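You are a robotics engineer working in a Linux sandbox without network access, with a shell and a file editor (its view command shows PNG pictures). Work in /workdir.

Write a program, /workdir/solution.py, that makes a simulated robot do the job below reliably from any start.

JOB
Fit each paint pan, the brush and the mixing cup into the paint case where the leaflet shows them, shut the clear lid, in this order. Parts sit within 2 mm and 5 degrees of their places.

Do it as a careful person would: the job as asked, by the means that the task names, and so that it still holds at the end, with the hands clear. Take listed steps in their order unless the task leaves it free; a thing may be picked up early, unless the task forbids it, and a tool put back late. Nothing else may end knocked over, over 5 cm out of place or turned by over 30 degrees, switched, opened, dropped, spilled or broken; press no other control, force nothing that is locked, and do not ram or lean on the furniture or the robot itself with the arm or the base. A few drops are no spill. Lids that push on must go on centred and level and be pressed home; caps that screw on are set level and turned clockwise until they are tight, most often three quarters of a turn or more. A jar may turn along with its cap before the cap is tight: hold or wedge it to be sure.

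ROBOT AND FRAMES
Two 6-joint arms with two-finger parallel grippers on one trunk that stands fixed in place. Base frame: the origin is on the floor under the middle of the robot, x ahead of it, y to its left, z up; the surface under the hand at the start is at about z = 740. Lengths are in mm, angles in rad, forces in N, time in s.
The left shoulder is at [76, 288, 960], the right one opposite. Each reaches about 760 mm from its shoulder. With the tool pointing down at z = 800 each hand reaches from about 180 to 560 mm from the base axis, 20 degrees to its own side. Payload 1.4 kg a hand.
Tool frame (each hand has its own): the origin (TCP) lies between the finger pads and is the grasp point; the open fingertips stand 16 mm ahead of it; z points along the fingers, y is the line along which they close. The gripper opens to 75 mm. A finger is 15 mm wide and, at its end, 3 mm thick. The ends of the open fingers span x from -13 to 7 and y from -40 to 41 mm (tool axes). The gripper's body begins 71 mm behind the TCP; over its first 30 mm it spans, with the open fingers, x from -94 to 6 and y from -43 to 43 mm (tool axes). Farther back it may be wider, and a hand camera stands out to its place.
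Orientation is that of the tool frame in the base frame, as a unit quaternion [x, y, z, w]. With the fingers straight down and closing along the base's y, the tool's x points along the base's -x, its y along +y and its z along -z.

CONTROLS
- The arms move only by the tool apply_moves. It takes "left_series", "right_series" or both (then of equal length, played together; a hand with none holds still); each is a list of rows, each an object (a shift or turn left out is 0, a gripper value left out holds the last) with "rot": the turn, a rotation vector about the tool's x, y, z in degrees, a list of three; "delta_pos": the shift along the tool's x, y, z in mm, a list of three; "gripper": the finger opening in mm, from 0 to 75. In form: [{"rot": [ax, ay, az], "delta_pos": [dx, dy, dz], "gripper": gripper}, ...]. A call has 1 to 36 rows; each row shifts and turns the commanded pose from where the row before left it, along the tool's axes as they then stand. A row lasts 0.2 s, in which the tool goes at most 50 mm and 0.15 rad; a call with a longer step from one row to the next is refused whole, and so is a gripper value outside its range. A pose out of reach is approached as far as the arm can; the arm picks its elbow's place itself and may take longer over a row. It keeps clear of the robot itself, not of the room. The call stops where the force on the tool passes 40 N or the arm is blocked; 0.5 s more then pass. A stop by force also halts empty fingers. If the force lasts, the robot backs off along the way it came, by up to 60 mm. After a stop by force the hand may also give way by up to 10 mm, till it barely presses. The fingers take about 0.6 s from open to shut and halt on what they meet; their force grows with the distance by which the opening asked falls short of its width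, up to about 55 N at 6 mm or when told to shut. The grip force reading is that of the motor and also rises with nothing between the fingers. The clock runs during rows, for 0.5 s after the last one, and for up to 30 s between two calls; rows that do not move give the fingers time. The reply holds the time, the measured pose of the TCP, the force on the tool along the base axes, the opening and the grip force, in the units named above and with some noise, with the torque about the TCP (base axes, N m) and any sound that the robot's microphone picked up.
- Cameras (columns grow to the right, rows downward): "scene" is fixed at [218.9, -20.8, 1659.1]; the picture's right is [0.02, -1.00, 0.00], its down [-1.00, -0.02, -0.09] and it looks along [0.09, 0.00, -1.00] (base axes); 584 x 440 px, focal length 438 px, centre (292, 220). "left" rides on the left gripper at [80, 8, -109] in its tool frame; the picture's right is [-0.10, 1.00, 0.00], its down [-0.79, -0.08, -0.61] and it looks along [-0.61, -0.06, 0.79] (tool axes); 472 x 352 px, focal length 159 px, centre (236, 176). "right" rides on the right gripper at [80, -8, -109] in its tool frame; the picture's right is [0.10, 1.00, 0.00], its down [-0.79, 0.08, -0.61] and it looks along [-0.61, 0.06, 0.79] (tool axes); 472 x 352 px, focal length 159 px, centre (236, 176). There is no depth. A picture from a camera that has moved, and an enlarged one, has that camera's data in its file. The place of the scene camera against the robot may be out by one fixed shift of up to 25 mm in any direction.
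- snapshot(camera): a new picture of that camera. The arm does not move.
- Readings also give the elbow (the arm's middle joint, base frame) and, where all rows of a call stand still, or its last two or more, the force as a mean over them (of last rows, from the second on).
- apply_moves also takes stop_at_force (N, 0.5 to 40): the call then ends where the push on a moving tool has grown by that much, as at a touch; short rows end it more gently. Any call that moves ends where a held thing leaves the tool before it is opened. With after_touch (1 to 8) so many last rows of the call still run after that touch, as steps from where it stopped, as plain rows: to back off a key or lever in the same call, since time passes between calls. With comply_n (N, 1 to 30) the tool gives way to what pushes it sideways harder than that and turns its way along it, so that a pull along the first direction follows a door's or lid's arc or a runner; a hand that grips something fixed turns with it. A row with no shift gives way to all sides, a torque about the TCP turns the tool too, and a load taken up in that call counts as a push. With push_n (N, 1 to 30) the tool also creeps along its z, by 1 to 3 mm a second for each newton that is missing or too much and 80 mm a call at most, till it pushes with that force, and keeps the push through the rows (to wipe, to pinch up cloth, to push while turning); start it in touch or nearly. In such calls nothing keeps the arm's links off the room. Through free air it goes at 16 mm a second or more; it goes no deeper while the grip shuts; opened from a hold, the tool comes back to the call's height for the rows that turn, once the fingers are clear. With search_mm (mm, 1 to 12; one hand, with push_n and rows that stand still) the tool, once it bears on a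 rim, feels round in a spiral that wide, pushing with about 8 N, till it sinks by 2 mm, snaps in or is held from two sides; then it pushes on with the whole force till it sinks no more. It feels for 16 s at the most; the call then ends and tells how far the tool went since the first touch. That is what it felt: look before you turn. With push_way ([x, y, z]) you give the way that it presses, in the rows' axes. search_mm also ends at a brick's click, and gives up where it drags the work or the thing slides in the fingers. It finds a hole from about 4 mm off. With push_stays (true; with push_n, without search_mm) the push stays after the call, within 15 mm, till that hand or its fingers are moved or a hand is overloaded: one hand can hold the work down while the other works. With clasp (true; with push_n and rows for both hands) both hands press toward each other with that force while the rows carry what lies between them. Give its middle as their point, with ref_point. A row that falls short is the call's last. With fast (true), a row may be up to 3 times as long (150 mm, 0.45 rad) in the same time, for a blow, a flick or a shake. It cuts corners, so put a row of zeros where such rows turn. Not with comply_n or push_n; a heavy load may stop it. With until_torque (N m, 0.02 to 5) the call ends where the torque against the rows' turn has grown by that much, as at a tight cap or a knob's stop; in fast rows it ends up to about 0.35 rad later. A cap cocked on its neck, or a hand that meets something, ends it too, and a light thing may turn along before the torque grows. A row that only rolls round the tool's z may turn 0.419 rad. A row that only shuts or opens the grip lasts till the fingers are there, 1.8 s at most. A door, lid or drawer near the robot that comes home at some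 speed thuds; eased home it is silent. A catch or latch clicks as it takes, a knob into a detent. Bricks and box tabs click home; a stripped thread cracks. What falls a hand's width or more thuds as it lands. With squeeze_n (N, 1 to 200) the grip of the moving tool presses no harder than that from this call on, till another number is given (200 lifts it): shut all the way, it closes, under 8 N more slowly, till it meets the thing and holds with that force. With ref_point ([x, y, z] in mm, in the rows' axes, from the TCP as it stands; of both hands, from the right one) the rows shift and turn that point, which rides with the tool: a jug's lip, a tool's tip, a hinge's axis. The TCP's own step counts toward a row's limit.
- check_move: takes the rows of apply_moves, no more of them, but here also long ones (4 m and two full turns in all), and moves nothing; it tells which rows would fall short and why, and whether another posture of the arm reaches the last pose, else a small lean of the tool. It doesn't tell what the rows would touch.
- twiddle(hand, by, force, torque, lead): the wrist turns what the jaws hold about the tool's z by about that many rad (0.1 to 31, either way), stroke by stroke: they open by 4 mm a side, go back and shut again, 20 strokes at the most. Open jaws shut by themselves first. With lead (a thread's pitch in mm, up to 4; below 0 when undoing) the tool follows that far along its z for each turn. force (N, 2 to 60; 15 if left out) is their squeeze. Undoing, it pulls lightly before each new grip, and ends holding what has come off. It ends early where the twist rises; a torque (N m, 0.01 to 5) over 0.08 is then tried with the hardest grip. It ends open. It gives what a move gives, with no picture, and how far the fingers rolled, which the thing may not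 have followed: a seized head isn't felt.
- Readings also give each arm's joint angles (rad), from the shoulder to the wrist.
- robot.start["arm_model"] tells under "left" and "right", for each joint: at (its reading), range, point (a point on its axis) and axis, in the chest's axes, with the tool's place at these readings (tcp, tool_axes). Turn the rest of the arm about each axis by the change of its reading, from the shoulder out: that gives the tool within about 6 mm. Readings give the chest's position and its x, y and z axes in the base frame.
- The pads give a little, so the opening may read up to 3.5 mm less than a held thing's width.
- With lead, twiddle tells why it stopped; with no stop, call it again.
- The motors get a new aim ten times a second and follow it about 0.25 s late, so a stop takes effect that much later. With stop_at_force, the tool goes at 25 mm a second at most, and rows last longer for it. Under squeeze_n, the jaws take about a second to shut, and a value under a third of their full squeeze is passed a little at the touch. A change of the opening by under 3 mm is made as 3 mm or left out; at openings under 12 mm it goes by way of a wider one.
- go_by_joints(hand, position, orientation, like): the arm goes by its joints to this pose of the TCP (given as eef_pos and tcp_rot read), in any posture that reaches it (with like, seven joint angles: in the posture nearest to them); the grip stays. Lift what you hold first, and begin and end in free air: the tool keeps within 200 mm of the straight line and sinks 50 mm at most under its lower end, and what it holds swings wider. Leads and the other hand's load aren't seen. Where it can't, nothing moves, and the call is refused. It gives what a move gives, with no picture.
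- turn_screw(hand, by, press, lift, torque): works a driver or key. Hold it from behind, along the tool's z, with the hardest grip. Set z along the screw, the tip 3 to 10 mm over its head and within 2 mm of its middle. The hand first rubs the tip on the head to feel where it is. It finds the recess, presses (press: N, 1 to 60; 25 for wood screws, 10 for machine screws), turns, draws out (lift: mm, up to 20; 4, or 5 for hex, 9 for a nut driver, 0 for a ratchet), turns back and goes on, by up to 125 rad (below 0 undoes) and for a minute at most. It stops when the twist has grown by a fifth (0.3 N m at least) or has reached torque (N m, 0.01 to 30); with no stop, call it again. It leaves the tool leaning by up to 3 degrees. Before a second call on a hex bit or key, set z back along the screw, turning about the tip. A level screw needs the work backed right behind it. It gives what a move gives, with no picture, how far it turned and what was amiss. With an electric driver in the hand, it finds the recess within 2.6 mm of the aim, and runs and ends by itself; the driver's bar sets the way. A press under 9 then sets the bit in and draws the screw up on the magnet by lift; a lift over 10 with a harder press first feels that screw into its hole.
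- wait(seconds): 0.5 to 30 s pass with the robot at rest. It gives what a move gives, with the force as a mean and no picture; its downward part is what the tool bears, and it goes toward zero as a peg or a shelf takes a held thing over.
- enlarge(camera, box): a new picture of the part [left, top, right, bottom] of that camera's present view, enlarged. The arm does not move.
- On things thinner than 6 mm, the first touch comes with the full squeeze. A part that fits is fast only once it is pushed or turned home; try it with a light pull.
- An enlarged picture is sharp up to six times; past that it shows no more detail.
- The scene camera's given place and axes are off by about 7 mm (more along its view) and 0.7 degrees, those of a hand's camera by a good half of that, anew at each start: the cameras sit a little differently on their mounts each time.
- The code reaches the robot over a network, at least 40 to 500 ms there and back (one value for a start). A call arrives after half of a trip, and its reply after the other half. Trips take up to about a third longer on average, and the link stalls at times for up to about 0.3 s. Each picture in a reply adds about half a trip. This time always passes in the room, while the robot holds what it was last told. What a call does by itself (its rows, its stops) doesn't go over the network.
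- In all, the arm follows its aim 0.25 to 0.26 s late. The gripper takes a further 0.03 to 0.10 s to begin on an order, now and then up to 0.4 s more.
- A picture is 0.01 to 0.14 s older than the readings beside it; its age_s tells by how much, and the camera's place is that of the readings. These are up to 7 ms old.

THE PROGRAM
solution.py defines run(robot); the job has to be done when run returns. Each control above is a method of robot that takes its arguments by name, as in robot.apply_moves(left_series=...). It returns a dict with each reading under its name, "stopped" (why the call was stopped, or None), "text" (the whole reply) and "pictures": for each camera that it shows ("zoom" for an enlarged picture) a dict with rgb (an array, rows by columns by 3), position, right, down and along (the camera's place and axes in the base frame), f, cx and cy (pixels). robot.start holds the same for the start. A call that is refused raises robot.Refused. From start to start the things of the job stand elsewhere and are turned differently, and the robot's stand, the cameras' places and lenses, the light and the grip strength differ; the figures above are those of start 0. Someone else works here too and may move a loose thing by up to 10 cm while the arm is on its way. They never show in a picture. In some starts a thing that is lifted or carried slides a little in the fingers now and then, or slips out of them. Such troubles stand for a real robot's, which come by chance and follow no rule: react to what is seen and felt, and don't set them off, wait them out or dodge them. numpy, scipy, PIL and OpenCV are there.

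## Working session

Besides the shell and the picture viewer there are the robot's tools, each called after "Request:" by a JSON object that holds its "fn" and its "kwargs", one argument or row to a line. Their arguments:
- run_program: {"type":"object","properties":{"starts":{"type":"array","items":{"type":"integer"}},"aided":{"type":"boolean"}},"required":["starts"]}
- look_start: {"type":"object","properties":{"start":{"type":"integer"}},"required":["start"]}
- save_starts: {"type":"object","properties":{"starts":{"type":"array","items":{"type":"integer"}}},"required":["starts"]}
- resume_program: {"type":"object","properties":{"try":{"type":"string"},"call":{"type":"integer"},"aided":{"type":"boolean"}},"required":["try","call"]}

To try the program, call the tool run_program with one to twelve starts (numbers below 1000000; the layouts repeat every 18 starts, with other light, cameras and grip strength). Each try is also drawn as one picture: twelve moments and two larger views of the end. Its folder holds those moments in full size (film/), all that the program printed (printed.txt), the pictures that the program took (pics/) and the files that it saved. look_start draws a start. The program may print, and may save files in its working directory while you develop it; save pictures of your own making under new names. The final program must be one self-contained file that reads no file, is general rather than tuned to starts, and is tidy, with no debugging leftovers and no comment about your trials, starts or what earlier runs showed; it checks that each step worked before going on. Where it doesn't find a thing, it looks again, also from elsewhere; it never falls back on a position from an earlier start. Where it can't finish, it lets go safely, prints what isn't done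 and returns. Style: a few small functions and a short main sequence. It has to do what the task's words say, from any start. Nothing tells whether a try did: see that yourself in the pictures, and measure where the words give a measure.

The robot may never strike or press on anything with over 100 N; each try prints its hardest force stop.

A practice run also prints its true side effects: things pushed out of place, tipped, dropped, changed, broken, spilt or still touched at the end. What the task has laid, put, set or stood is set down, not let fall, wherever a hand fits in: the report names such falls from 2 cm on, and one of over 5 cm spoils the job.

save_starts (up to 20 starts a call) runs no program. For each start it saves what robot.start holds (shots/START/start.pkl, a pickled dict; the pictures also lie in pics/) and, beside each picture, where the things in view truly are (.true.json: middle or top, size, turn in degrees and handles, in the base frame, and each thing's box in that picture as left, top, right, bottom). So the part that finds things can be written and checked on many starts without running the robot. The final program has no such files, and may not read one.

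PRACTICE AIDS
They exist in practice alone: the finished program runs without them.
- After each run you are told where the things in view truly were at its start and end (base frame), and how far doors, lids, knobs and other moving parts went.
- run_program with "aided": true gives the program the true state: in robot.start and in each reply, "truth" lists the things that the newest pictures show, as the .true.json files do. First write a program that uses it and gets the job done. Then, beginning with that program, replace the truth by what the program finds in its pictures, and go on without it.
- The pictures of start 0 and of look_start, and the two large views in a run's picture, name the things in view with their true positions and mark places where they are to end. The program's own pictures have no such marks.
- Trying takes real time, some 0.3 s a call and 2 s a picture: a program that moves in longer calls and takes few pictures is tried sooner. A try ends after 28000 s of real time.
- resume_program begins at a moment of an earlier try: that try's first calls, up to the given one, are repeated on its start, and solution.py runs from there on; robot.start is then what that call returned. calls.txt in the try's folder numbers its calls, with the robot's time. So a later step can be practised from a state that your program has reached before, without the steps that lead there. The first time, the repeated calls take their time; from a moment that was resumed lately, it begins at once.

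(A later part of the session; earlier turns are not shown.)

View /workdir/view/m.png

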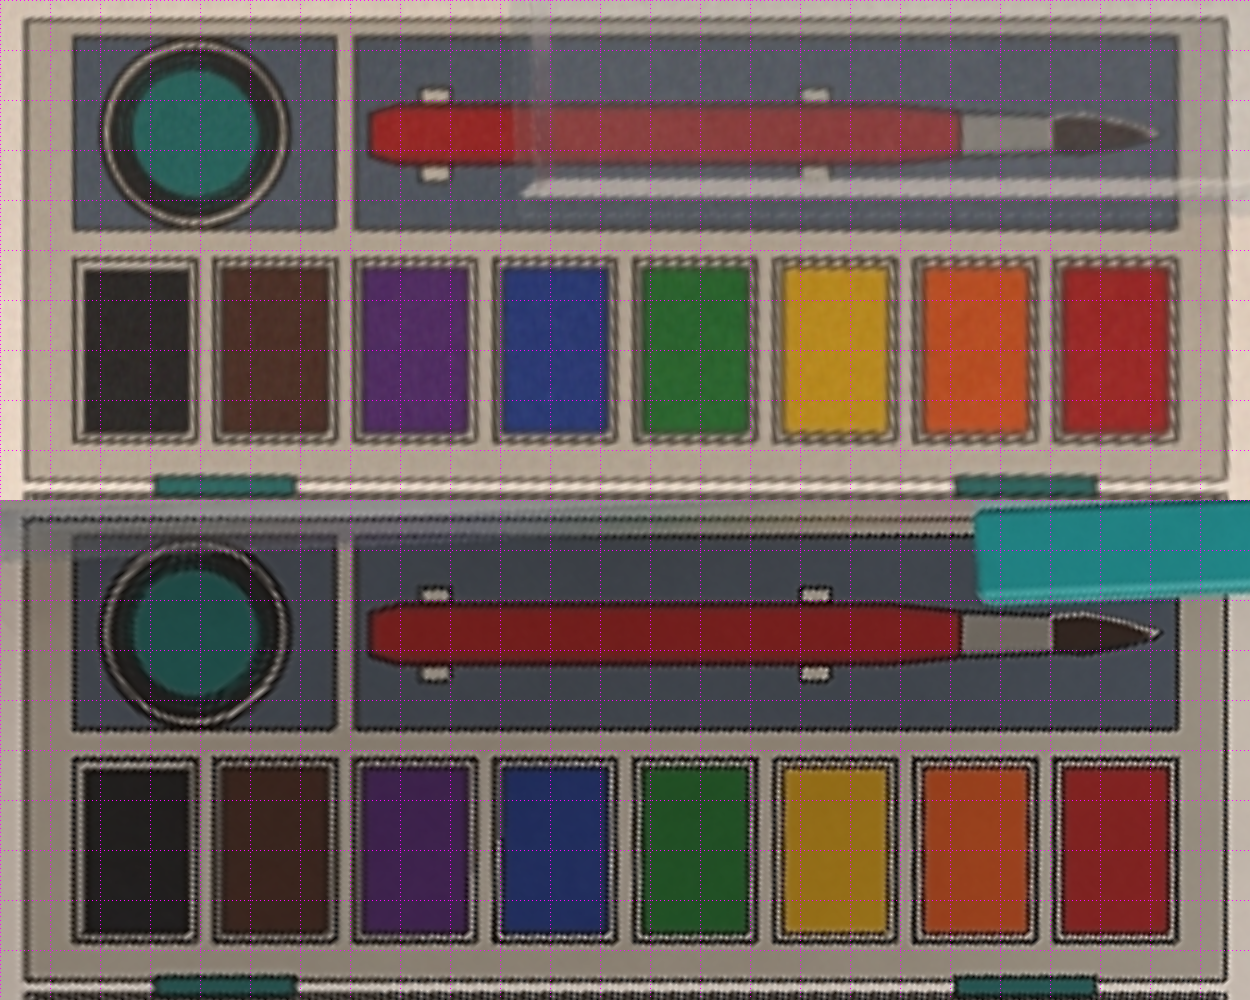

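```bash
cd /workdir && ls && wc -l src/*.py && cat mk.sh && cat dev/e9.py && cat dev/hook.py
```

```text
dev
mk.sh
pics
runs
shots
solution.py
src
start0
view
  140 src/1_geometry.py
  121 src/2_views.py
  254 src/3_things.py
  242 src/4_arm.py
  181 src/5_bench.py
   84 src/6_survey.py
  229 src/7_job.py
  181 src/8_lid.py
 1432 total
#!/bin/sh
cd /workdir && cat src/[0-9]_*.py dev/hook.py $@ > solution.py && python -c "import ast;ast.parse(open('solution.py').read())" && wc -l solution.py
STATE["steps"] = True


# ---- dev hooks
import pickle, time, traceback
np.set_printoptions(precision=2, suppress=True, linewidth=220, legacy="1.25")
LOG = []
STATE = {}
_picture = Arm.picture
def _pic(self, at=None, half=80.0):
    v = _picture(self, at, half); STATE['arm'] = self
    tag = "/".join(f.name for f in traceback.extract_stack()[-4:-1])
    b = STATE.get("bench")
    LOG.append(dict(view=v, tag=tag, side=self.side, q=self.q.copy(), tool=self.tool(), guess=v.camera.copy(), opening=self.opening, t=self.reply["t"], truth=self.reply.get("truth"), mount=self.mount.copy(), fix=self.fix.copy(),
        parts=dict(b.parts), held=b.held, leaflet=b.leaflet, lid=b.lid, origin=b.origin))
    return v
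Arm.picture = _pic
_binit = Bench.__init__
def _bi(self, robot):
    _binit(self, robot); STATE["bench"] = self
Bench.__init__ = _bi
_vinit = View.__init__
def _vi(self, picture, camera):
    _vinit(self, picture, camera); self.raw = picture
View.__init__ = _vi
def dump():
    out = []
    for l in LOG:
        l = dict(l); v = l.pop("view")
        l.update(png=cv2.imencode(".png", np.ascontiguousarray(v.raw["rgb"][:, :, ::-1]))[1], f=v.f, cx=v.raw["cx"], cy=v.raw["cy"], camera=v.camera)
        out.append(l)
    pickle.dump(out, open("log.pkl", "wb")); pickle.dump(SENDS, open("sends.pkl", "wb"))
SENDS = []
_travel = Arm.travel
def _tv(self, legs, learn=0.0, **o):
    q0, lag0 = self.q.copy(), {k: v.copy() for k, v in self.lag.items()}
    _travel(self, legs, learn, **o)
    tags = [f.name for f in traceback.extract_stack()[-4:-1]]; r = self.reply; b = STATE["bench"]
    SENDS.append(dict(side=self.side, tag="/".join(tags), q0=q0, goal=legs[-1][0], q=self.q.copy(), cmd=self.chain.solve(self.command), way=self.way.copy(), lag=lag0, t=r["t"],
                      W=np.r_[r[self.side + "_wrist_force"], r[self.side + "_torque"]], J=self.chain.jacobian(self.q), want=self.tool(legs[-1][0]), got=self.tool(), held=b.held))
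    if STATE.get("steps") and ("slide_in" in tags[-2:] or "pick" in tags[-2:] and tags[-1] == "lower"):
        I = b.held[1] if b.held else np.eye(4)
        say("      ", tags[-1], "want", (self.tool(legs[-1][0]) @ I)[:3, 3].round(1), "got", ps(self.tool() @ I) if b.held else self.tool()[:3, 3].round(1), "F", r[self.side + "_wrist_force"])
Arm.travel = _tv
def truths(reply):
    tr = {t["name"].replace(" paint pan", "").replace("paint ", "").replace("mixing ", ""): t for t in reply.get("truth") or []}
    STATE.setdefault("truth", {}).update(tr); tr = STATE["truth"]
    if "case" not in tr: return {}
    o = np.array([*tr["case"]["centre"][:2], 756])
    return {n: (np.array([*t["centre"][:2], t["foot_top_z"][0]]) - o, t["yaw"], t["tilt"]) for n, t in tr.items() if "yaw" in t}
def say(*a):
    b = STATE.get("bench")
    print(f"[{max(x.reply['t'] for x in b.arms):.0f}s #{len(LOG)}]" if b else "", *a)
_cal = Arm.calibrate
def _c(self, view, covered=()):
    g = view.camera; ok = _cal(self, view, covered)
    if STATE.get("verbose", 1) > 1 or not ok and traceback.extract_stack()[-4].name not in ("sight_loose", "carry") or norm((view.camera - g)[:3, 3]) > 4: say("  cal", self.side, ok, twist(view.camera @ inv(g)) * [1, 1, 1, 57, 57, 57])
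    return ok
Arm.calibrate = _c
_mf = Arm.measure_fingers
def _m(self, views):
    m = self.mount[:3, 3].copy(); ok = _mf(self, views); say("  fingers", self.side, ok, self.mount[:3, 3] - m); return ok
Arm.measure_fingers = _m
_route = route
def route(*a):
    t = time.time(); r = _route(*a)
    if len(r) > 1: say("  route", len(r), [a[0].tool(s[-1])[:3, 3].round() for s in r], f"{time.time() - t:.1f}s")
    return r

def tr_of(name):
    b = STATE["bench"]
    for a in sorted(b.arms, key=lambda a: a.reply["t"]): tr = truths(a.reply)
    t = tr.get(name)
    return t and f"true {t[0].round(1)} yaw {t[1]:.1f} tilt {t[2]:.1f}" or ""
def ps(T): return "None" if T is None else f"{T[:3, 3].round(1)} yaw {heading(T) / DEG:.1f} tilt {(T[:2, 2] / DEG).round(1)}"
_refine = refine
def refine(*a, **k):
    r = _refine(*a, **k); STATE.setdefault("shares", []).append(r[2]); return r
_examine = examine
def examine(view, name, guess, doubt, **k):
    STATE["shares"] = []; arm = STATE["arm"]
    T = _examine(view, name, guess, doubt, **k); LOG[-1].update(name=name, part_guess=guess, part=T, doubt=doubt)
    who = traceback.extract_stack()[-2].name
    say(f"   {who} {name}", ps(T), "| guess", guess[:3, 3].round(1) , f"sh {max(STATE['shares']):.2f} op {arm.opening:.1f}", tr_of(name)); return T
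_carry = carry
def carry(bench, m):
    if m is None: return _carry(bench, m)
    say(f"MOVE {m.name} {m.arm.side} w{m.grip.width} o{m.opening} lean {m.grip.lean} tip {m.grip.tip[2]}", m.source[:3, 3].round(), "->", m.target[:3, 3].round(), round(heading(m.target) / DEG))
    return _carry(bench, m)
_sl = study_leaflet
def study_leaflet(bench, arm):
    o = _sl(bench, arm); say("leaflet", ps(bench.leaflet), o and " ".join(o)); return o
_la = lid_angle
def lid_angle(bench, arm):
    a = _la(bench, arm); say("lid", round(a / DEG, 1), [t.get("now") for t in arm.reply.get("truth") or [] if "lid" in t["name"]]); return a
_se = search
def search(bench, name, near):
    say("search", name, near.round()); _se(bench, name, near)
_run = run
def run(robot):
    try:
        truths(robot.start); _run(robot); say("end")
    finally:
        dump()
```

```bash
cd /workdir && cat src/1_*.py src/2_*.py
```

```text
"""Fits the paint pans, the brush and the mixing cup into the paint case and shuts its lid.

Places are kept in the case's frame: origin in the middle of its rim, x toward the hinge, z up.
The case is also the target by which each hand camera corrects its arm's readings.
"""
import functools
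import itertools
from typing import Callable, NamedTuple

import cv2
import numpy as np
from scipy.spatial.transform import Rotation

X, Y, Z = np.eye(3)
DEG = np.pi / 180
RANDOM = np.random.default_rng(0)


class Trouble(Exception):
    """A step that did not work."""


# ---------------------------------------------------------------- geometry

def norm(v):
    return float(np.linalg.norm(v))


def cross(a, b):
    return np.array([a[1] * b[2] - a[2] * b[1], a[2] * b[0] - a[0] * b[2], a[0] * b[1] - a[1] * b[0]])


def rot(vector):
    return cv2.Rodrigues(np.asarray(vector, float))[0]


def rotvec(R):
    return Rotation.from_matrix(R).as_rotvec()


def pose(p=(0, 0, 0), R=np.eye(3)):
    T = np.eye(4)
    T[:3, :3], T[:3, 3] = R, p
    return T


def inv(T):
    return pose(-T[:3, :3].T @ T[:3, 3], T[:3, :3].T)


def put(T, points):
    return np.asarray(points, float) @ T[:3, :3].T + T[:3, 3]


def nudge(x):
    """The pose for a shift and a turn, given as six numbers."""
    return pose(x[:3], rot(x[3:6]))


def twist(T):
    return np.r_[T[:3, 3], rotvec(T[:3, :3])]


def spread(shift, height, tilt, yaw):
    """Covariance of a pose from its doubts in mm and degrees."""
    return np.diag(np.square([shift, shift, height, tilt * DEG, tilt * DEG, yaw * DEG]))


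def wrap(angle, period=2 * np.pi):
    return (angle + period / 2) % period - period / 2


def angle_about(axis, a, b):
    return np.arctan2(axis @ cross(a, b), a @ b - (axis @ a) * (axis @ b))


def heading(T):
    return np.arctan2(T[1, 0], T[0, 0])


def level(T):
    return pose(T[:3, 3], rot(Z * heading(T)))


def grid(xs, ys, zs):
    return np.array(list(itertools.product(xs, ys, zs)), float)


def downward(yaw=0.0, lean=0.0):
    """Tool axes: fingers down, turned by yaw, then leaning about the line along which they close."""
    return rot(Z * yaw) @ rot(-Y * lean) @ np.diag([-1.0, 1.0, -1.0])


class Chain:
    """Kinematics of one arm in the base frame."""
    JOINTS = [0, 1, 3, 4, 5, 6]

    def __init__(self, model, chest):
        self.at = np.array(model["at"])[self.JOINTS]
        self.range = np.array(model["range"])[self.JOINTS]
        self.point = np.array(model["point"])[self.JOINTS] + chest
        self.axis = np.array([np.divide(model["axis"][j], norm(model["axis"][j])) for j in self.JOINTS])
        self.tool = pose(np.add(model["tcp"], chest), Rotation.from_matrix(np.transpose(model["tool_axes"])).as_matrix())
        self.wrist = self.point[5] + self.axis[5] * ((self.point[4] - self.point[5]) @ self.axis[5])

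    def links(self, q):
        turns = (rot(a * d) for a, d in zip(self.axis, q - self.at))
        return list(itertools.accumulate((pose(p - R @ p, R) for p, R in zip(self.point, turns)), np.matmul))

    def forward(self, q):
        return self.links(q)[-1] @ self.tool

    def jacobian(self, q):
        links = self.links(q)
        tcp = put(links[-1], self.tool[:3, 3])
        axes = [L[:3, :3] @ a for L, a in zip(links, self.axis)]
        return np.array([np.r_[cross(a, tcp - put(L, p)), a] for L, a, p in zip(links, axes, self.point)]).T

    def solve(self, T):
        """Joint angles for a tool pose, or None where the arm is too short."""
        a, p, n = self.axis, self.point, self.axis[1]
        M = T @ inv(self.tool)
        wrist = put(M, self.wrist)
        waist = angle_about(a[0], self.wrist - p[0], wrist - p[0])
        back = rot(-a[0] * waist)
        wrist, R = back @ (wrist - p[0]) + p[0], back @ M[:3, :3]
        c, s = n @ a[5], n @ cross(a[4], a[5])
        swing = np.sign(s) * np.arcsin(np.clip(n @ R @ a[5] / np.hypot(c, s), -1, 1)) - np.arctan(c / s)
        pitch = angle_about(n, rot(a[4] * swing) @ a[5], R @ a[5])
        span = wrist - rot(n * pitch) @ (self.wrist - p[3]) - p[1]
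        upper, fore = p[2] - p[1], p[3] - p[2]
        cosine = (span @ span - upper @ upper - fore @ fore) / (2 * norm(upper) * norm(fore))
        if abs(cosine) >= 1:
            return None
        bend = angle_about(n, upper, fore)
        elbow = np.sign(bend) * np.arccos(cosine) - bend
        shoulder = angle_about(n, upper + rot(n * elbow) @ fore, span)
        roll = angle_about(a[5], a[4], (rot(n * pitch) @ rot(a[4] * swing)).T @ R @ a[4])
        middle = self.range.mean(1)
        return middle + wrap(self.at + [waist, shoulder, elbow, pitch - shoulder - elbow, swing, roll] - middle)


# ---------------------------------------------------------------- pictures

def edge(a, b, dark, step=2.0, trim=1.5):
    """Rows of point, direction and way to the dark side along a straight edge."""
    a, d = np.array(a, float), np.subtract(b, a)
    shares = np.linspace(trim, norm(d) - trim, max(2, int(norm(d) / step))) / norm(d)
    return np.array([[a + s * d, d / norm(d), dark] for s in shares])


def frame(x0, x1, y0, y1, z, sign, step=2.0):
    """Edges of a level rectangle that is bright inside (sign 1) or outside (-1)."""
    return np.concatenate([edge((x, y0, z), (x, y1, z), s * sign * X, step) for x, s in ((x0, -1), (x1, 1))]
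                          + [edge((x0, y, z), (x1, y, z), s * sign * Y, step) for y, s in ((y0, -1), (y1, 1))])


def ring(centre, radius, sign, n=48):
    angles = np.arange(n) * 2 * np.pi / n
    out = np.column_stack([np.cos(angles), np.sin(angles), np.zeros(n)])
    return np.stack([centre + radius * out, np.cross(Z, out), sign * out], 1)


def sample(image, uv, outside=0):
    return cv2.remap(image, uv.astype("f4"), None, cv2.INTER_LINEAR, borderValue=outside)


class View:
    """A picture with its camera's pose, and a mask of what in it is not hidden."""

    def __init__(self, picture, camera):
        self.rgb, self.camera = cv2.GaussianBlur(picture["rgb"].astype("f4"), (0, 0), 0.6), camera
        self.f, self.centre = picture["f"], np.array([picture["cx"], picture["cy"]]) - 0.5
        self.free = np.ones(self.rgb.shape[:2], "f4")
        self.free[:3] = self.free[-3:] = self.free[:, :3] = self.free[:, -3:] = 0
        r, g, b = self.rgb.transpose(2, 0, 1)
        self.light = (r + g + b + 30) / 200
        self.tone = {"white": self.rgb.min(2), "teal": g + b - 2 * r, "red": 2 * r - g - b,
                     "blue": 2 * (b - r) / self.light, "purple": 2.5 * (np.minimum(r, b) - g) / self.light}

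    def pixels(self, points):
        P = put(inv(self.camera), points)
        return self.f * P[..., :2] / np.maximum(P[..., 2:], 1.0) + self.centre

    def scale(self, point):
        return self.f / norm(self.camera[:3, 3] - point)

    def colours(self, points):
        return sample(self.rgb, self.pixels(points).reshape(1, -1, 2)).reshape(np.shape(points))

    def on_plane(self, uv, z):
        rays = np.column_stack([(np.atleast_2d(uv) - self.centre) / self.f, np.ones(len(np.atleast_2d(uv)))])
        rays = rays @ self.camera[:3, :3].T
        return self.camera[:3, 3] + rays * ((z - self.camera[2, 3]) / np.minimum(rays[:, 2:], -1e-3))

    def shows(self, points, free=None):
        return sample(self.free if free is None else free, self.pixels(points)[None])[0] > 0.99

    def without(self, bodies, free=None):
        """The mask less what these convex bodies cover."""
        free = (self.free if free is None else free).copy()
        for points in bodies:
            ahead = points[put(inv(self.camera), points)[:, 2] > 8]
            if len(ahead) > 2:
                cv2.fillConvexPoly(free, cv2.convexHull(self.pixels(ahead).round().astype("i4")), 0)
        return free

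    def steps(self, tone, T, edges, reach, free):
        """For each edge point the picture's normal and how far off the step from bright to dark lies."""
        P = put(T, edges[:, 0])
        uv = self.pixels(P)
        along = self.pixels(P + 0.1 * edges[:, 1] @ T[:3, :3].T) - uv
        along /= np.maximum(np.linalg.norm(along, axis=1), 1e-9)[:, None]
        n = along[:, ::-1] * [1, -1]
        n *= np.sign(((self.pixels(P + 0.1 * edges[:, 2] @ T[:3, :3].T) - uv) * n).sum(1))[:, None]
        ks = np.arange(-int(reach) - 2, int(reach) + 3)
        line = uv[:, None] + ks[None, :, None] * n[:, None]
        profile = sum(sample(self.tone[tone], line + s * along[:, None]) for s in (-1, 0, 1)) / 3
        slope = (profile[:, :-2] - profile[:, 2:]) / 2
        mid = slope[:, 1:-1]
        peak = (mid >= slope[:, :-2]) & (mid >= slope[:, 2:]) & (mid > 4)
        i, k = np.arange(len(P)), np.argmax(peak * mid * np.exp(-(ks[2:-2] / reach) ** 2), 1)
        a, b, c = slope[i, k], slope[i, k + 1], slope[i, k + 2]
        offset = ks[k + 2] + 0.5 * (a - c) / np.minimum(a - 2 * b + c, -1e-6)
        seen = self.shows(P, free)
        return n[seen], np.where(peak[i, k], offset, 99.0)[seen], edges[seen, 0]

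    def fit(self, tone, guess, edges, doubt, reaches, start=None, free=None):
        """Pose at which the edges lie on the picture's, the share of them that do, and its covariance."""
        x = np.r_[np.zeros(6) if start is None else twist(inv(guess) @ start), 0.0]
        prior = np.diag([0, 0, 0, 0, 0, 0, 20.0])
        prior[:6, :6] = np.linalg.inv(doubt)
        for reach in np.maximum(2, reaches):
            T = guess @ nudge(x)
            n, offset, points = self.steps(tone, T, edges(inv(T) @ self.camera[:, 3]), reach, free)
            if len(n) < 16:
                return guess, 0.0, doubt
            uv = self.pixels(put(T, points))
            moved = [self.pixels(put(guess @ nudge(x[:6] + 1e-4 * d), points)) for d in np.eye(6)]
            J = np.column_stack([((m - uv) * n).sum(1) * 1e4 for m in moved] + [np.ones(len(n))])
            offset, step = offset - x[6], np.zeros(7)
            for k in range(2, 7):
                weight = (offset < 50) / (1 + ((offset - J @ step) * k / reach) ** 2)
                information = (J.T * weight) @ J + prior
                step = np.linalg.solve(information, (J.T * weight) @ offset - prior @ x)
            x = x + step
        return guess @ nudge(x), np.mean(abs(offset - J @ step) < 1.0), np.linalg.inv(information)[:6, :6]

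    def likely(self, image, guess, doubt, points, signs, free, n=2500):
        """The poses, best first, at which the picture's values at the points agree most with the signs."""
        xs, signs = RANDOM.multivariate_normal(np.zeros(6), doubt, n), signs - signs.mean()
        for k in range(5):
            turns = Rotation.from_rotvec(xs[:, 3:]).as_matrix()
            uv = self.pixels(put(guess, points @ turns.transpose(0, 2, 1) + xs[:, None, :3]))
            values, seen = sample(image, uv), sample(free, uv)
            values = seen * (values - (values * seen).sum(1, keepdims=True) / (seen.sum(1, keepdims=True) + 1e-6))
            scores = values @ signs / (np.linalg.norm(values, axis=1) + 10) / norm(signs)
            order = np.argsort(-scores)[:n // 25]
            best, xs = xs[order], np.repeat(xs[order], 25, 0)
            xs[np.arange(len(xs)) % 25 > 0] += RANDOM.multivariate_normal(np.zeros(6), doubt / 3 ** (k + 1.5), len(best) * 24)
        return [guess @ nudge(x) for x in best], scores.max()
```

```bash
cd /workdir && cat src/3_*.py
```

```text
# ---------------------------------------------------------------- the paint set (mm)

TABLE, FLOOR = -16.0, -6.5
POCKETS = [pose([20.0, 98.0 - 28 * i, FLOOR], rot(Z * np.pi / 2)) for i in range(8)]
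CUP_SEAT, BRUSH_SEAT = pose([-23.0, -86.0, FLOOR]), pose([-23.0, 27.2, 2.0], rot(-Z * np.pi / 2))
HOLLOWS = [(1.5, 38.5, P[1, 3] - 12.5, P[1, 3] + 12.5) for P in POCKETS] + [(-43, -4, -54, 110.5), (-43, -4, -110.5, -58)]
CASE_EDGES = np.concatenate([frame(*hollow, 0, -1, 2.5) for hollow in HOLLOWS] + [frame(-46, 46, -120, 120, 0, 1, 4)])
LID_OPEN, CATCH, TAB = 130 * DEG, 2.5 * DEG, (-102, 0, 8)
LABEL_EDGES = frame(-88, -58, 40, 110, 12.5, 1)
COLOURS = {"red": (1.29, 0.42, 0.41), "orange": (1.5, 0.81, 0.38), "yellow": (1.58, 1.34, 0.38),
           "green": (0.43, 0.99, 0.54), "blue": (0.42, 0.61, 1.22), "purple": (0.76, 0.47, 0.99),
           "brown": (0.7, 0.5, 0.39), "black": (0.39, 0.38, 0.39), "cup": (0.28, 0.72, 0.72),
           "table": (1.0, 0.95, 0.85), "case": (0.52, 0.6, 0.72)}
PAINTS = list(COLOURS)[:8]
PARTS = PAINTS + ["brush", "cup"]

SHEET = pose(R=rot(-Y * 60 * DEG)) @ pose(5.5 * X)
DRAWING = SHEET @ pose([43.5, -126.4, 0], 0.575 * np.eye(3))
PRINTED = [(55, -70, 55, -183), (36, -68, 36, -185), (24, -68, 24, -185), (71, 73, 48, -17), (54, 80, 33, -5),
           (186, 180, 175, 120), (177, 187, 165, 130), (197, 82, 194, 55), (191, -54, 185, -80), (191, -120, 177, -183),
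           (126, 121, 126, 111), (69, 160, 69, 130), (92, 195, 82, 165), (287, 195, 287, 60)]
BLANK = [(148, 195, 148, -195), (238, 195, 238, -195), (292, 40, 292, -195), (18, 195, 12, 150), (20, 100, 12, 20),
         (100, 90, 130, 85), (124, -5, 112, -42), (45, -44, 15, -36), (212, 165, 200, 120), (212, -135, 200, -185),
         (125, 178, 112, 145), (130, 50, 128, 10)]


def lid_pose(angle):
    return pose([48, 0, 0], rot(Y * angle))


def pan_edges(eye, sunk=0.0):
    """The paint's outline: its foot on the sides that face the eye, its top on the others."""
    edges = frame(-10.5, 10.5, -16.5, 16.5, 14.0, -1, 1.0)
    edges[(edges[:, 2] * (eye[:3] - edges[:, 0])).sum(1) > 0, 0, 2] = 14.7
    return edges


def cup_edges(eye, sunk=0.0):
    """The outline: the foot (or where the ring hides it) toward the eye, the top beyond, and the flanks between them."""
    edges = ring(np.zeros(3), 16, 1, 60)
    edges[:, 0, 2] = np.where(edges[:, 2] @ eye[:3] > 16, 0.7 + sunk, 15.4)
    turns = np.arctan2(eye[1], eye[0]) + np.array([-1, 1]) * np.arccos(min(1, 16 / norm(eye[:2])))
    flanks = [edge(16 * out + sunk * Z, 16 * out + 16 * Z, out, 2 * norm(eye[:3]) / norm(eye[:2]), 2) for out in (rot(Z * t) @ X for t in turns)]
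    return np.concatenate([edges, *flanks])


def brush_edges(eye, sunk=0.0):
    """The outline of the red handle."""
    toward = eye[:3] * [0, 1, 1] / norm(eye[1:3])
    side, rows = cross(X, toward), []
    for x in np.arange(-37.0, 78, 2):
        radius = np.interp(x, [-39, -25, 73, 79], [4.5, 5.97, 5.97, 4])
        rows += [[x * X + s * radius * side, X, s * side] for s in (-1, 1)]
    for a in np.linspace(-0.8, 0.8, 15):
        rows.append([-39 * X + 4.5 * (toward * np.cos(a) + side * np.sin(a)), side, -X])
        rows.append([79 * X + 4 * (toward * np.cos(a) * np.sign(79 - eye[0]) + side * np.sin(a)), side, X])
    return np.array(rows)


class Grip(NamedTuple):
    """A manner of gripping: the hand's turn, the part's width that way, the corner that enters the seat first,
    where the fingertips are on the part, and the hand's lean."""
    turn: float
    width: float
    corner: tuple
    tip: tuple = (0, 0, 7.5)
    lean: float = 0

    @property
    def tool(self):
        return pose(self.tip + 7 * abs(np.sin(self.lean * DEG)) * Z, downward(self.turn * DEG, self.lean * DEG)) @ pose(-16 * Z)


class Kind(NamedTuple):
    """What is known of a kind of part, in its own frame."""
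    low: tuple
    high: tuple
    edges: Callable
    tone: str
    patch: np.ndarray
    loose: tuple
    turns: int
    squeeze: float
    grips: list

    def corners(self, T, margin=0.0):
        return put(T, grid(*zip(np.subtract(self.low, margin), np.add(self.high, margin))))


PAN = Kind((-12, -18, 0), (12, 18, 15), pan_edges, "white", grid([-6, 0, 6], [-10, 0, 10], [15]), (1, 1, 1), 2, 20,
           [Grip(0, 36, (-18, 12, 0)), Grip(90, 24, (-18, -12, 0)), Grip(90, 24, (-18, -12, 0), (0, 0, 10.5))])
CUP = Kind((-16, -16, 0), (16, 16, 16), cup_edges, "teal", grid([-6, 0, 6], [-6, 0, 6], [12]), (1, 1, 1e-3), 12, 10,
           [Grip(0, 32, (-11.3, -11.3, 0))])
BRUSH = Kind((-79, -6, -6), (79, 6, 6), brush_edges, "red", grid(np.linspace(-30, 70, 9), [0], [0]), (1e-3, 1, 1), 1, 20,
             [Grip(turn, 12, (0, 0, 0), (20, 0, -3)) for turn in (0, 180)])


def kind_of(name):
    return {"cup": CUP, "brush": BRUSH}.get(name, PAN)


def lying(kind, xy, yaw):
    return pose([*xy[:2], TABLE - kind.low[2]], rot(Z * yaw))


def colour_costs(colour):
    """How unlike each known colour this one is, whatever the shade it lies in."""
    miss = np.log(np.asarray(colour) + 0.15) - np.log(np.array(list(COLOURS.values())) + 0.15)
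    return np.linalg.norm(miss - 0.6 * miss.mean(1, keepdims=True), axis=1)


def colour_name(view, kind, T, free):
    points = put(T, kind.patch)
    around = view.colours(ring(T[:3, 3], 40, 1)[:, 0]).mean(1)
    if not view.shows(points, free).any():
        return None
    colour = np.median(view.colours(points[view.shows(points, free)]), 0)
    return list(COLOURS)[np.argmin(colour_costs(colour / max(np.percentile(around, 70), 60)))]


def refine(view, kind, guess, doubt, reach, free=None, sunk=0.0):
    """The part's pose by its edges, starting within reach mm of them, with its colour's name and the share that fit."""
    reaches, loose = reach * view.scale(guess[:3, 3]) * np.array([1, 1, 0.6, 0.35, 0.2, 0.1, 0.1]), np.r_[1, 1, 1, kind.loose]
    T, share, _ = view.fit(kind.tone, guess, lambda eye: kind.edges(eye, sunk), doubt * np.outer(loose, loose), reaches, free=free)
    colour = colour_name(view, kind, T, free)
    return T, ("brush" if kind is BRUSH and colour == "red" else colour), share


def blobs(view, free, kind):
    """Poses at which patches of about the right size and tone lie on the table, the best fitting first."""
    levels, height, least, most = {
        PAN.tone: (-np.arange(30, 150, 10), -1.5, (17, 28), (25, 38)),
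        CUP.tone: ((45, 70, 95), -8, (26, 28), (40, 70)),
        BRUSH.tone: ((60, 90, 120), -10, (8, 105), (26, 140))}[kind.tone]
    tone, found = view.tone[kind.tone] / (-1 if kind is PAN else view.light), []
    for level in levels:
        for outline in cv2.findContours(((tone > level) * (free > 0)).astype("u1"), cv2.RETR_LIST, cv2.CHAIN_APPROX_NONE)[0]:
            if len(outline) >= 16:
                xy = view.on_plane(outline[:, 0], height)[:, :2].astype("f4")
                centre, size, turn = cv2.minAreaRect(xy)
                size = np.add(size, 0.7 / view.scale([*centre, 0]))
                if (least < np.sort(size)).all() and (np.sort(size) < most).all() and cv2.contourArea(xy) > 0.55 * size.prod():
                    yaw = turn * DEG + np.pi / 2 * ((size[0] > size[1]) != (kind is BRUSH))
                    found.append((norm(np.sort(size) - np.add(least, most) / 2), lying(kind, centre, yaw)))
    poses = []
    for _, T in sorted(found, key=lambda f: f[0]):
        if all(norm(T[:3, 3] - other[:3, 3]) > 12 for other in poses):
            poses.append(T)
    return poses


def bristles_first(view, T):
    """The brush's pose from that of its handle's middle: the dark end of the two is the bristles'."""
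    def lightness(P):
        across = put(P, grid([-68, -65, -62], np.arange(-10, 11), [0]))
        row = sample(view.tone["white"], view.pixels(across)[None]).reshape(3, -1).mean(0) + 20
        return row[5:-5].min() / min(row[:2].mean(), row[-2:].mean()) if view.shows(across).all() else 0.78

    return min((T @ pose(R=rot(Z * turn)) @ pose(-20 * X) for turn in (0, np.pi)), key=lightness)


def on_case(T):
    return (abs(T[:2, 3]) < (55, 129)).all()


def spot(view, free):
    """The parts that the view shows on the table or on the case, each as its name, pose and pixels to a mm."""
    found = {}
    for kind in (PAN, CUP, BRUSH):
        for T in blobs(view, free, kind):
            ray = view.camera[:3, 3] - T[:3, 3] - kind.high[2] * Z
            if ray[2] < 0.4 * norm(ray) or min(norm(T[:2, 3] - P[:2, 3]) for P in POCKETS) < 5:
                continue
            raised, doubt = pose(-TABLE * ray / ray[2]) @ T, spread(3, 1, 0.5, 5)
            if on_case(raised):
                T, ray, doubt = raised, ray @ T[:3, :3] / norm(ray), spread(3, 3, 5, 5)
                doubt[:3, :3] += 30 * np.outer(ray, ray)
            T, name, share = refine(view, kind, bristles_first(view, T) if kind is BRUSH else T, doubt, 4, free)
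            if name in PARTS and kind_of(name) is kind and share > max(0.75, found.get(name, (0, 0))[1]):
                found[name] = (level(T) if on_case(T) else lying(kind, T[:3, 3], heading(T)), share)
    return [(name, T, view.scale(T[:3, 3])) for name, (T, _) in found.items()]


def find_case(view, doubt, free):
    """Where the case seems to lie in a view whose camera pose is in doubt, with covariance, or None."""
    scale = view.scale(np.zeros(3))
    starts, reach = [np.eye(4)], min(3 * np.sqrt(doubt[:3, :3].diagonal().max()), 6) + 1
    if reach > 6:
        inside = grid(np.linspace(-36, 33, 4), np.linspace(-102, 102, 9), [0])
        outside = np.r_[grid([-56, 58], np.linspace(-80, 80, 8), [0]), grid(np.linspace(-30, 30, 5), [-128, 128], [0])]
        signs = np.r_[np.ones(len(inside)), -np.ones(len(outside))]
        blue = cv2.GaussianBlur(view.tone["blue"], (0, 0), 5 * scale)
        starts = view.likely(blue, np.eye(4), doubt, np.r_[inside, outside], signs, free)[0][:60:2]
    best = (None, 0.0, None)
    for start in starts:
        reaches = reach * scale * np.array([1, 1, 0.7, 0.5, 0.3, 0.1, 0.1])
        best = max(best, view.fit("white", np.eye(4), lambda eye: CASE_EDGES, doubt, reaches, start, free), key=lambda f: f[1])
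        if best[1] > 0.85:
            break
    enough = best[1] > 0.6 and view.shows(put(best[0], CASE_EDGES[:, 0]), free).sum() > 70
    return (best[0], best[2]) if enough else None


def find_lid(view):
    """The lid's angle by its purple label, or None."""
    inside = grid([-85, -73, -61], np.linspace(44, 106, 8), [12.5])
    outside = np.r_[grid([-93, -53], np.linspace(44, 106, 8), [12.5]), grid([-80, -66], [35, 115], [12.5])]
    angles, scores = np.arange(0, 132) * DEG, []
    for angle in angles:
        a, b = (sample(view.tone["purple"], view.pixels(put(lid_pose(angle), points))[None])[0] for points in (inside, outside))
        scores.append(np.percentile(a, 35) - np.percentile(b, 75) + 0.2 * (a.mean() - b.mean()))
    T, share, _ = view.fit("purple", lid_pose(angles[np.argmax(scores)]), lambda eye: LABEL_EDGES,
                           np.diag(np.square([0.3, 1, 0.1, 1e-4, 4 * DEG, 1e-4])), (8, 5, 3, 2))
    return rotvec(T[:3, :3])[1] if max(scores) > 12 and share > 0.45 else None


def match_print(view, T, dark, blank, blur, doubt, n):
    """The leaflet's pose near T at which the picture is dark and blank at these points, and how well that agrees."""
    light = cv2.GaussianBlur(view.tone["white"], (0, 0), blur * view.scale(put(T, dark.mean(0))))
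    poses, score = view.likely(light, T, doubt, np.r_[dark, blank], np.r_[-np.ones(len(dark)), np.ones(len(blank))], view.free, n)
    return poses[0], score


def find_leaflet(view):
    """The rough pose of the leaflet's foot, or None."""
    dark, blank = (put(SHEET, np.concatenate([edge((*s[:2], 0), (*s[2:], 0), Z, 8, 0)[:, 0] for s in strokes]))
                   for strokes in (PRINTED, BLANK))
    T, _ = match_print(view, pose([150, 0, TABLE]), dark, blank, 5, spread(70, 2, 0.3, 8), 15000)
    T, score = match_print(view, T, dark, blank, 2, spread(3, 2, 0.4, 1), 1000)
    return T if score > 0.6 else None


def find_drawing(view, T):
    """The leaflet's exact pose by its drawing of the case from above, or None."""
    dark = put(DRAWING, grid([-38, -9, 7, 20, 33], [P[1, 3] for P in POCKETS], [0]))
    blank = put(DRAWING, np.r_[grid([-53, 58], range(-110, 111, 20), [0]), grid([-35, -12, 12, 35], [-118, 118], [0]),
                               grid([12, 28], range(-84, 85, 28), [0])])
    rough, _ = match_print(view, T, dark, blank, 1.5, spread(15, 3, 0.5, 3), 8000)
    edges = CASE_EDGES[abs(CASE_EDGES[:, 0, :2] / [46, 120]).max(1) < 1] @ DRAWING[:3, :3].T + np.outer(X, DRAWING[:3, 3])
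    reaches = view.scale(put(T, DRAWING[:3, 3])) * np.array([4, 3, 2, 1, 1, 1])
    T, share, _ = view.fit("white", T, lambda eye: edges, spread(15, 3, 0.7, 3), reaches, rough)
    return T if share > 0.7 else None


def read_leaflet(view, T):
    """The colours drawn in the pockets, from left to right, or None unless each shows plainly."""
    places = put(T @ DRAWING, np.array([P[:3, 3] * [1, 1, 0] + grid(range(-12, 13, 4), [-6, 0, 6], [0]) for P in POCKETS]))
    paper = np.median(view.colours(put(T @ DRAWING, grid([-52, 75, 95], range(-110, 111, 20), [0]))), 0)
    seen, known = 1.5 * np.percentile(view.colours(places), 30, axis=1) / paper, np.array([COLOURS[name] for name in PAINTS])
    seen, known = (colours - colours.min(1, keepdims=True) for colours in (seen, known))
    order = np.min([np.linalg.norm(seen[:, None] - veil * known, axis=2) for veil in (0.45, 0.6, 0.8, 1)], 0).argmin(1)
    return [PAINTS[i] for i in order] if len(set(order)) == len(PAINTS) else None
```

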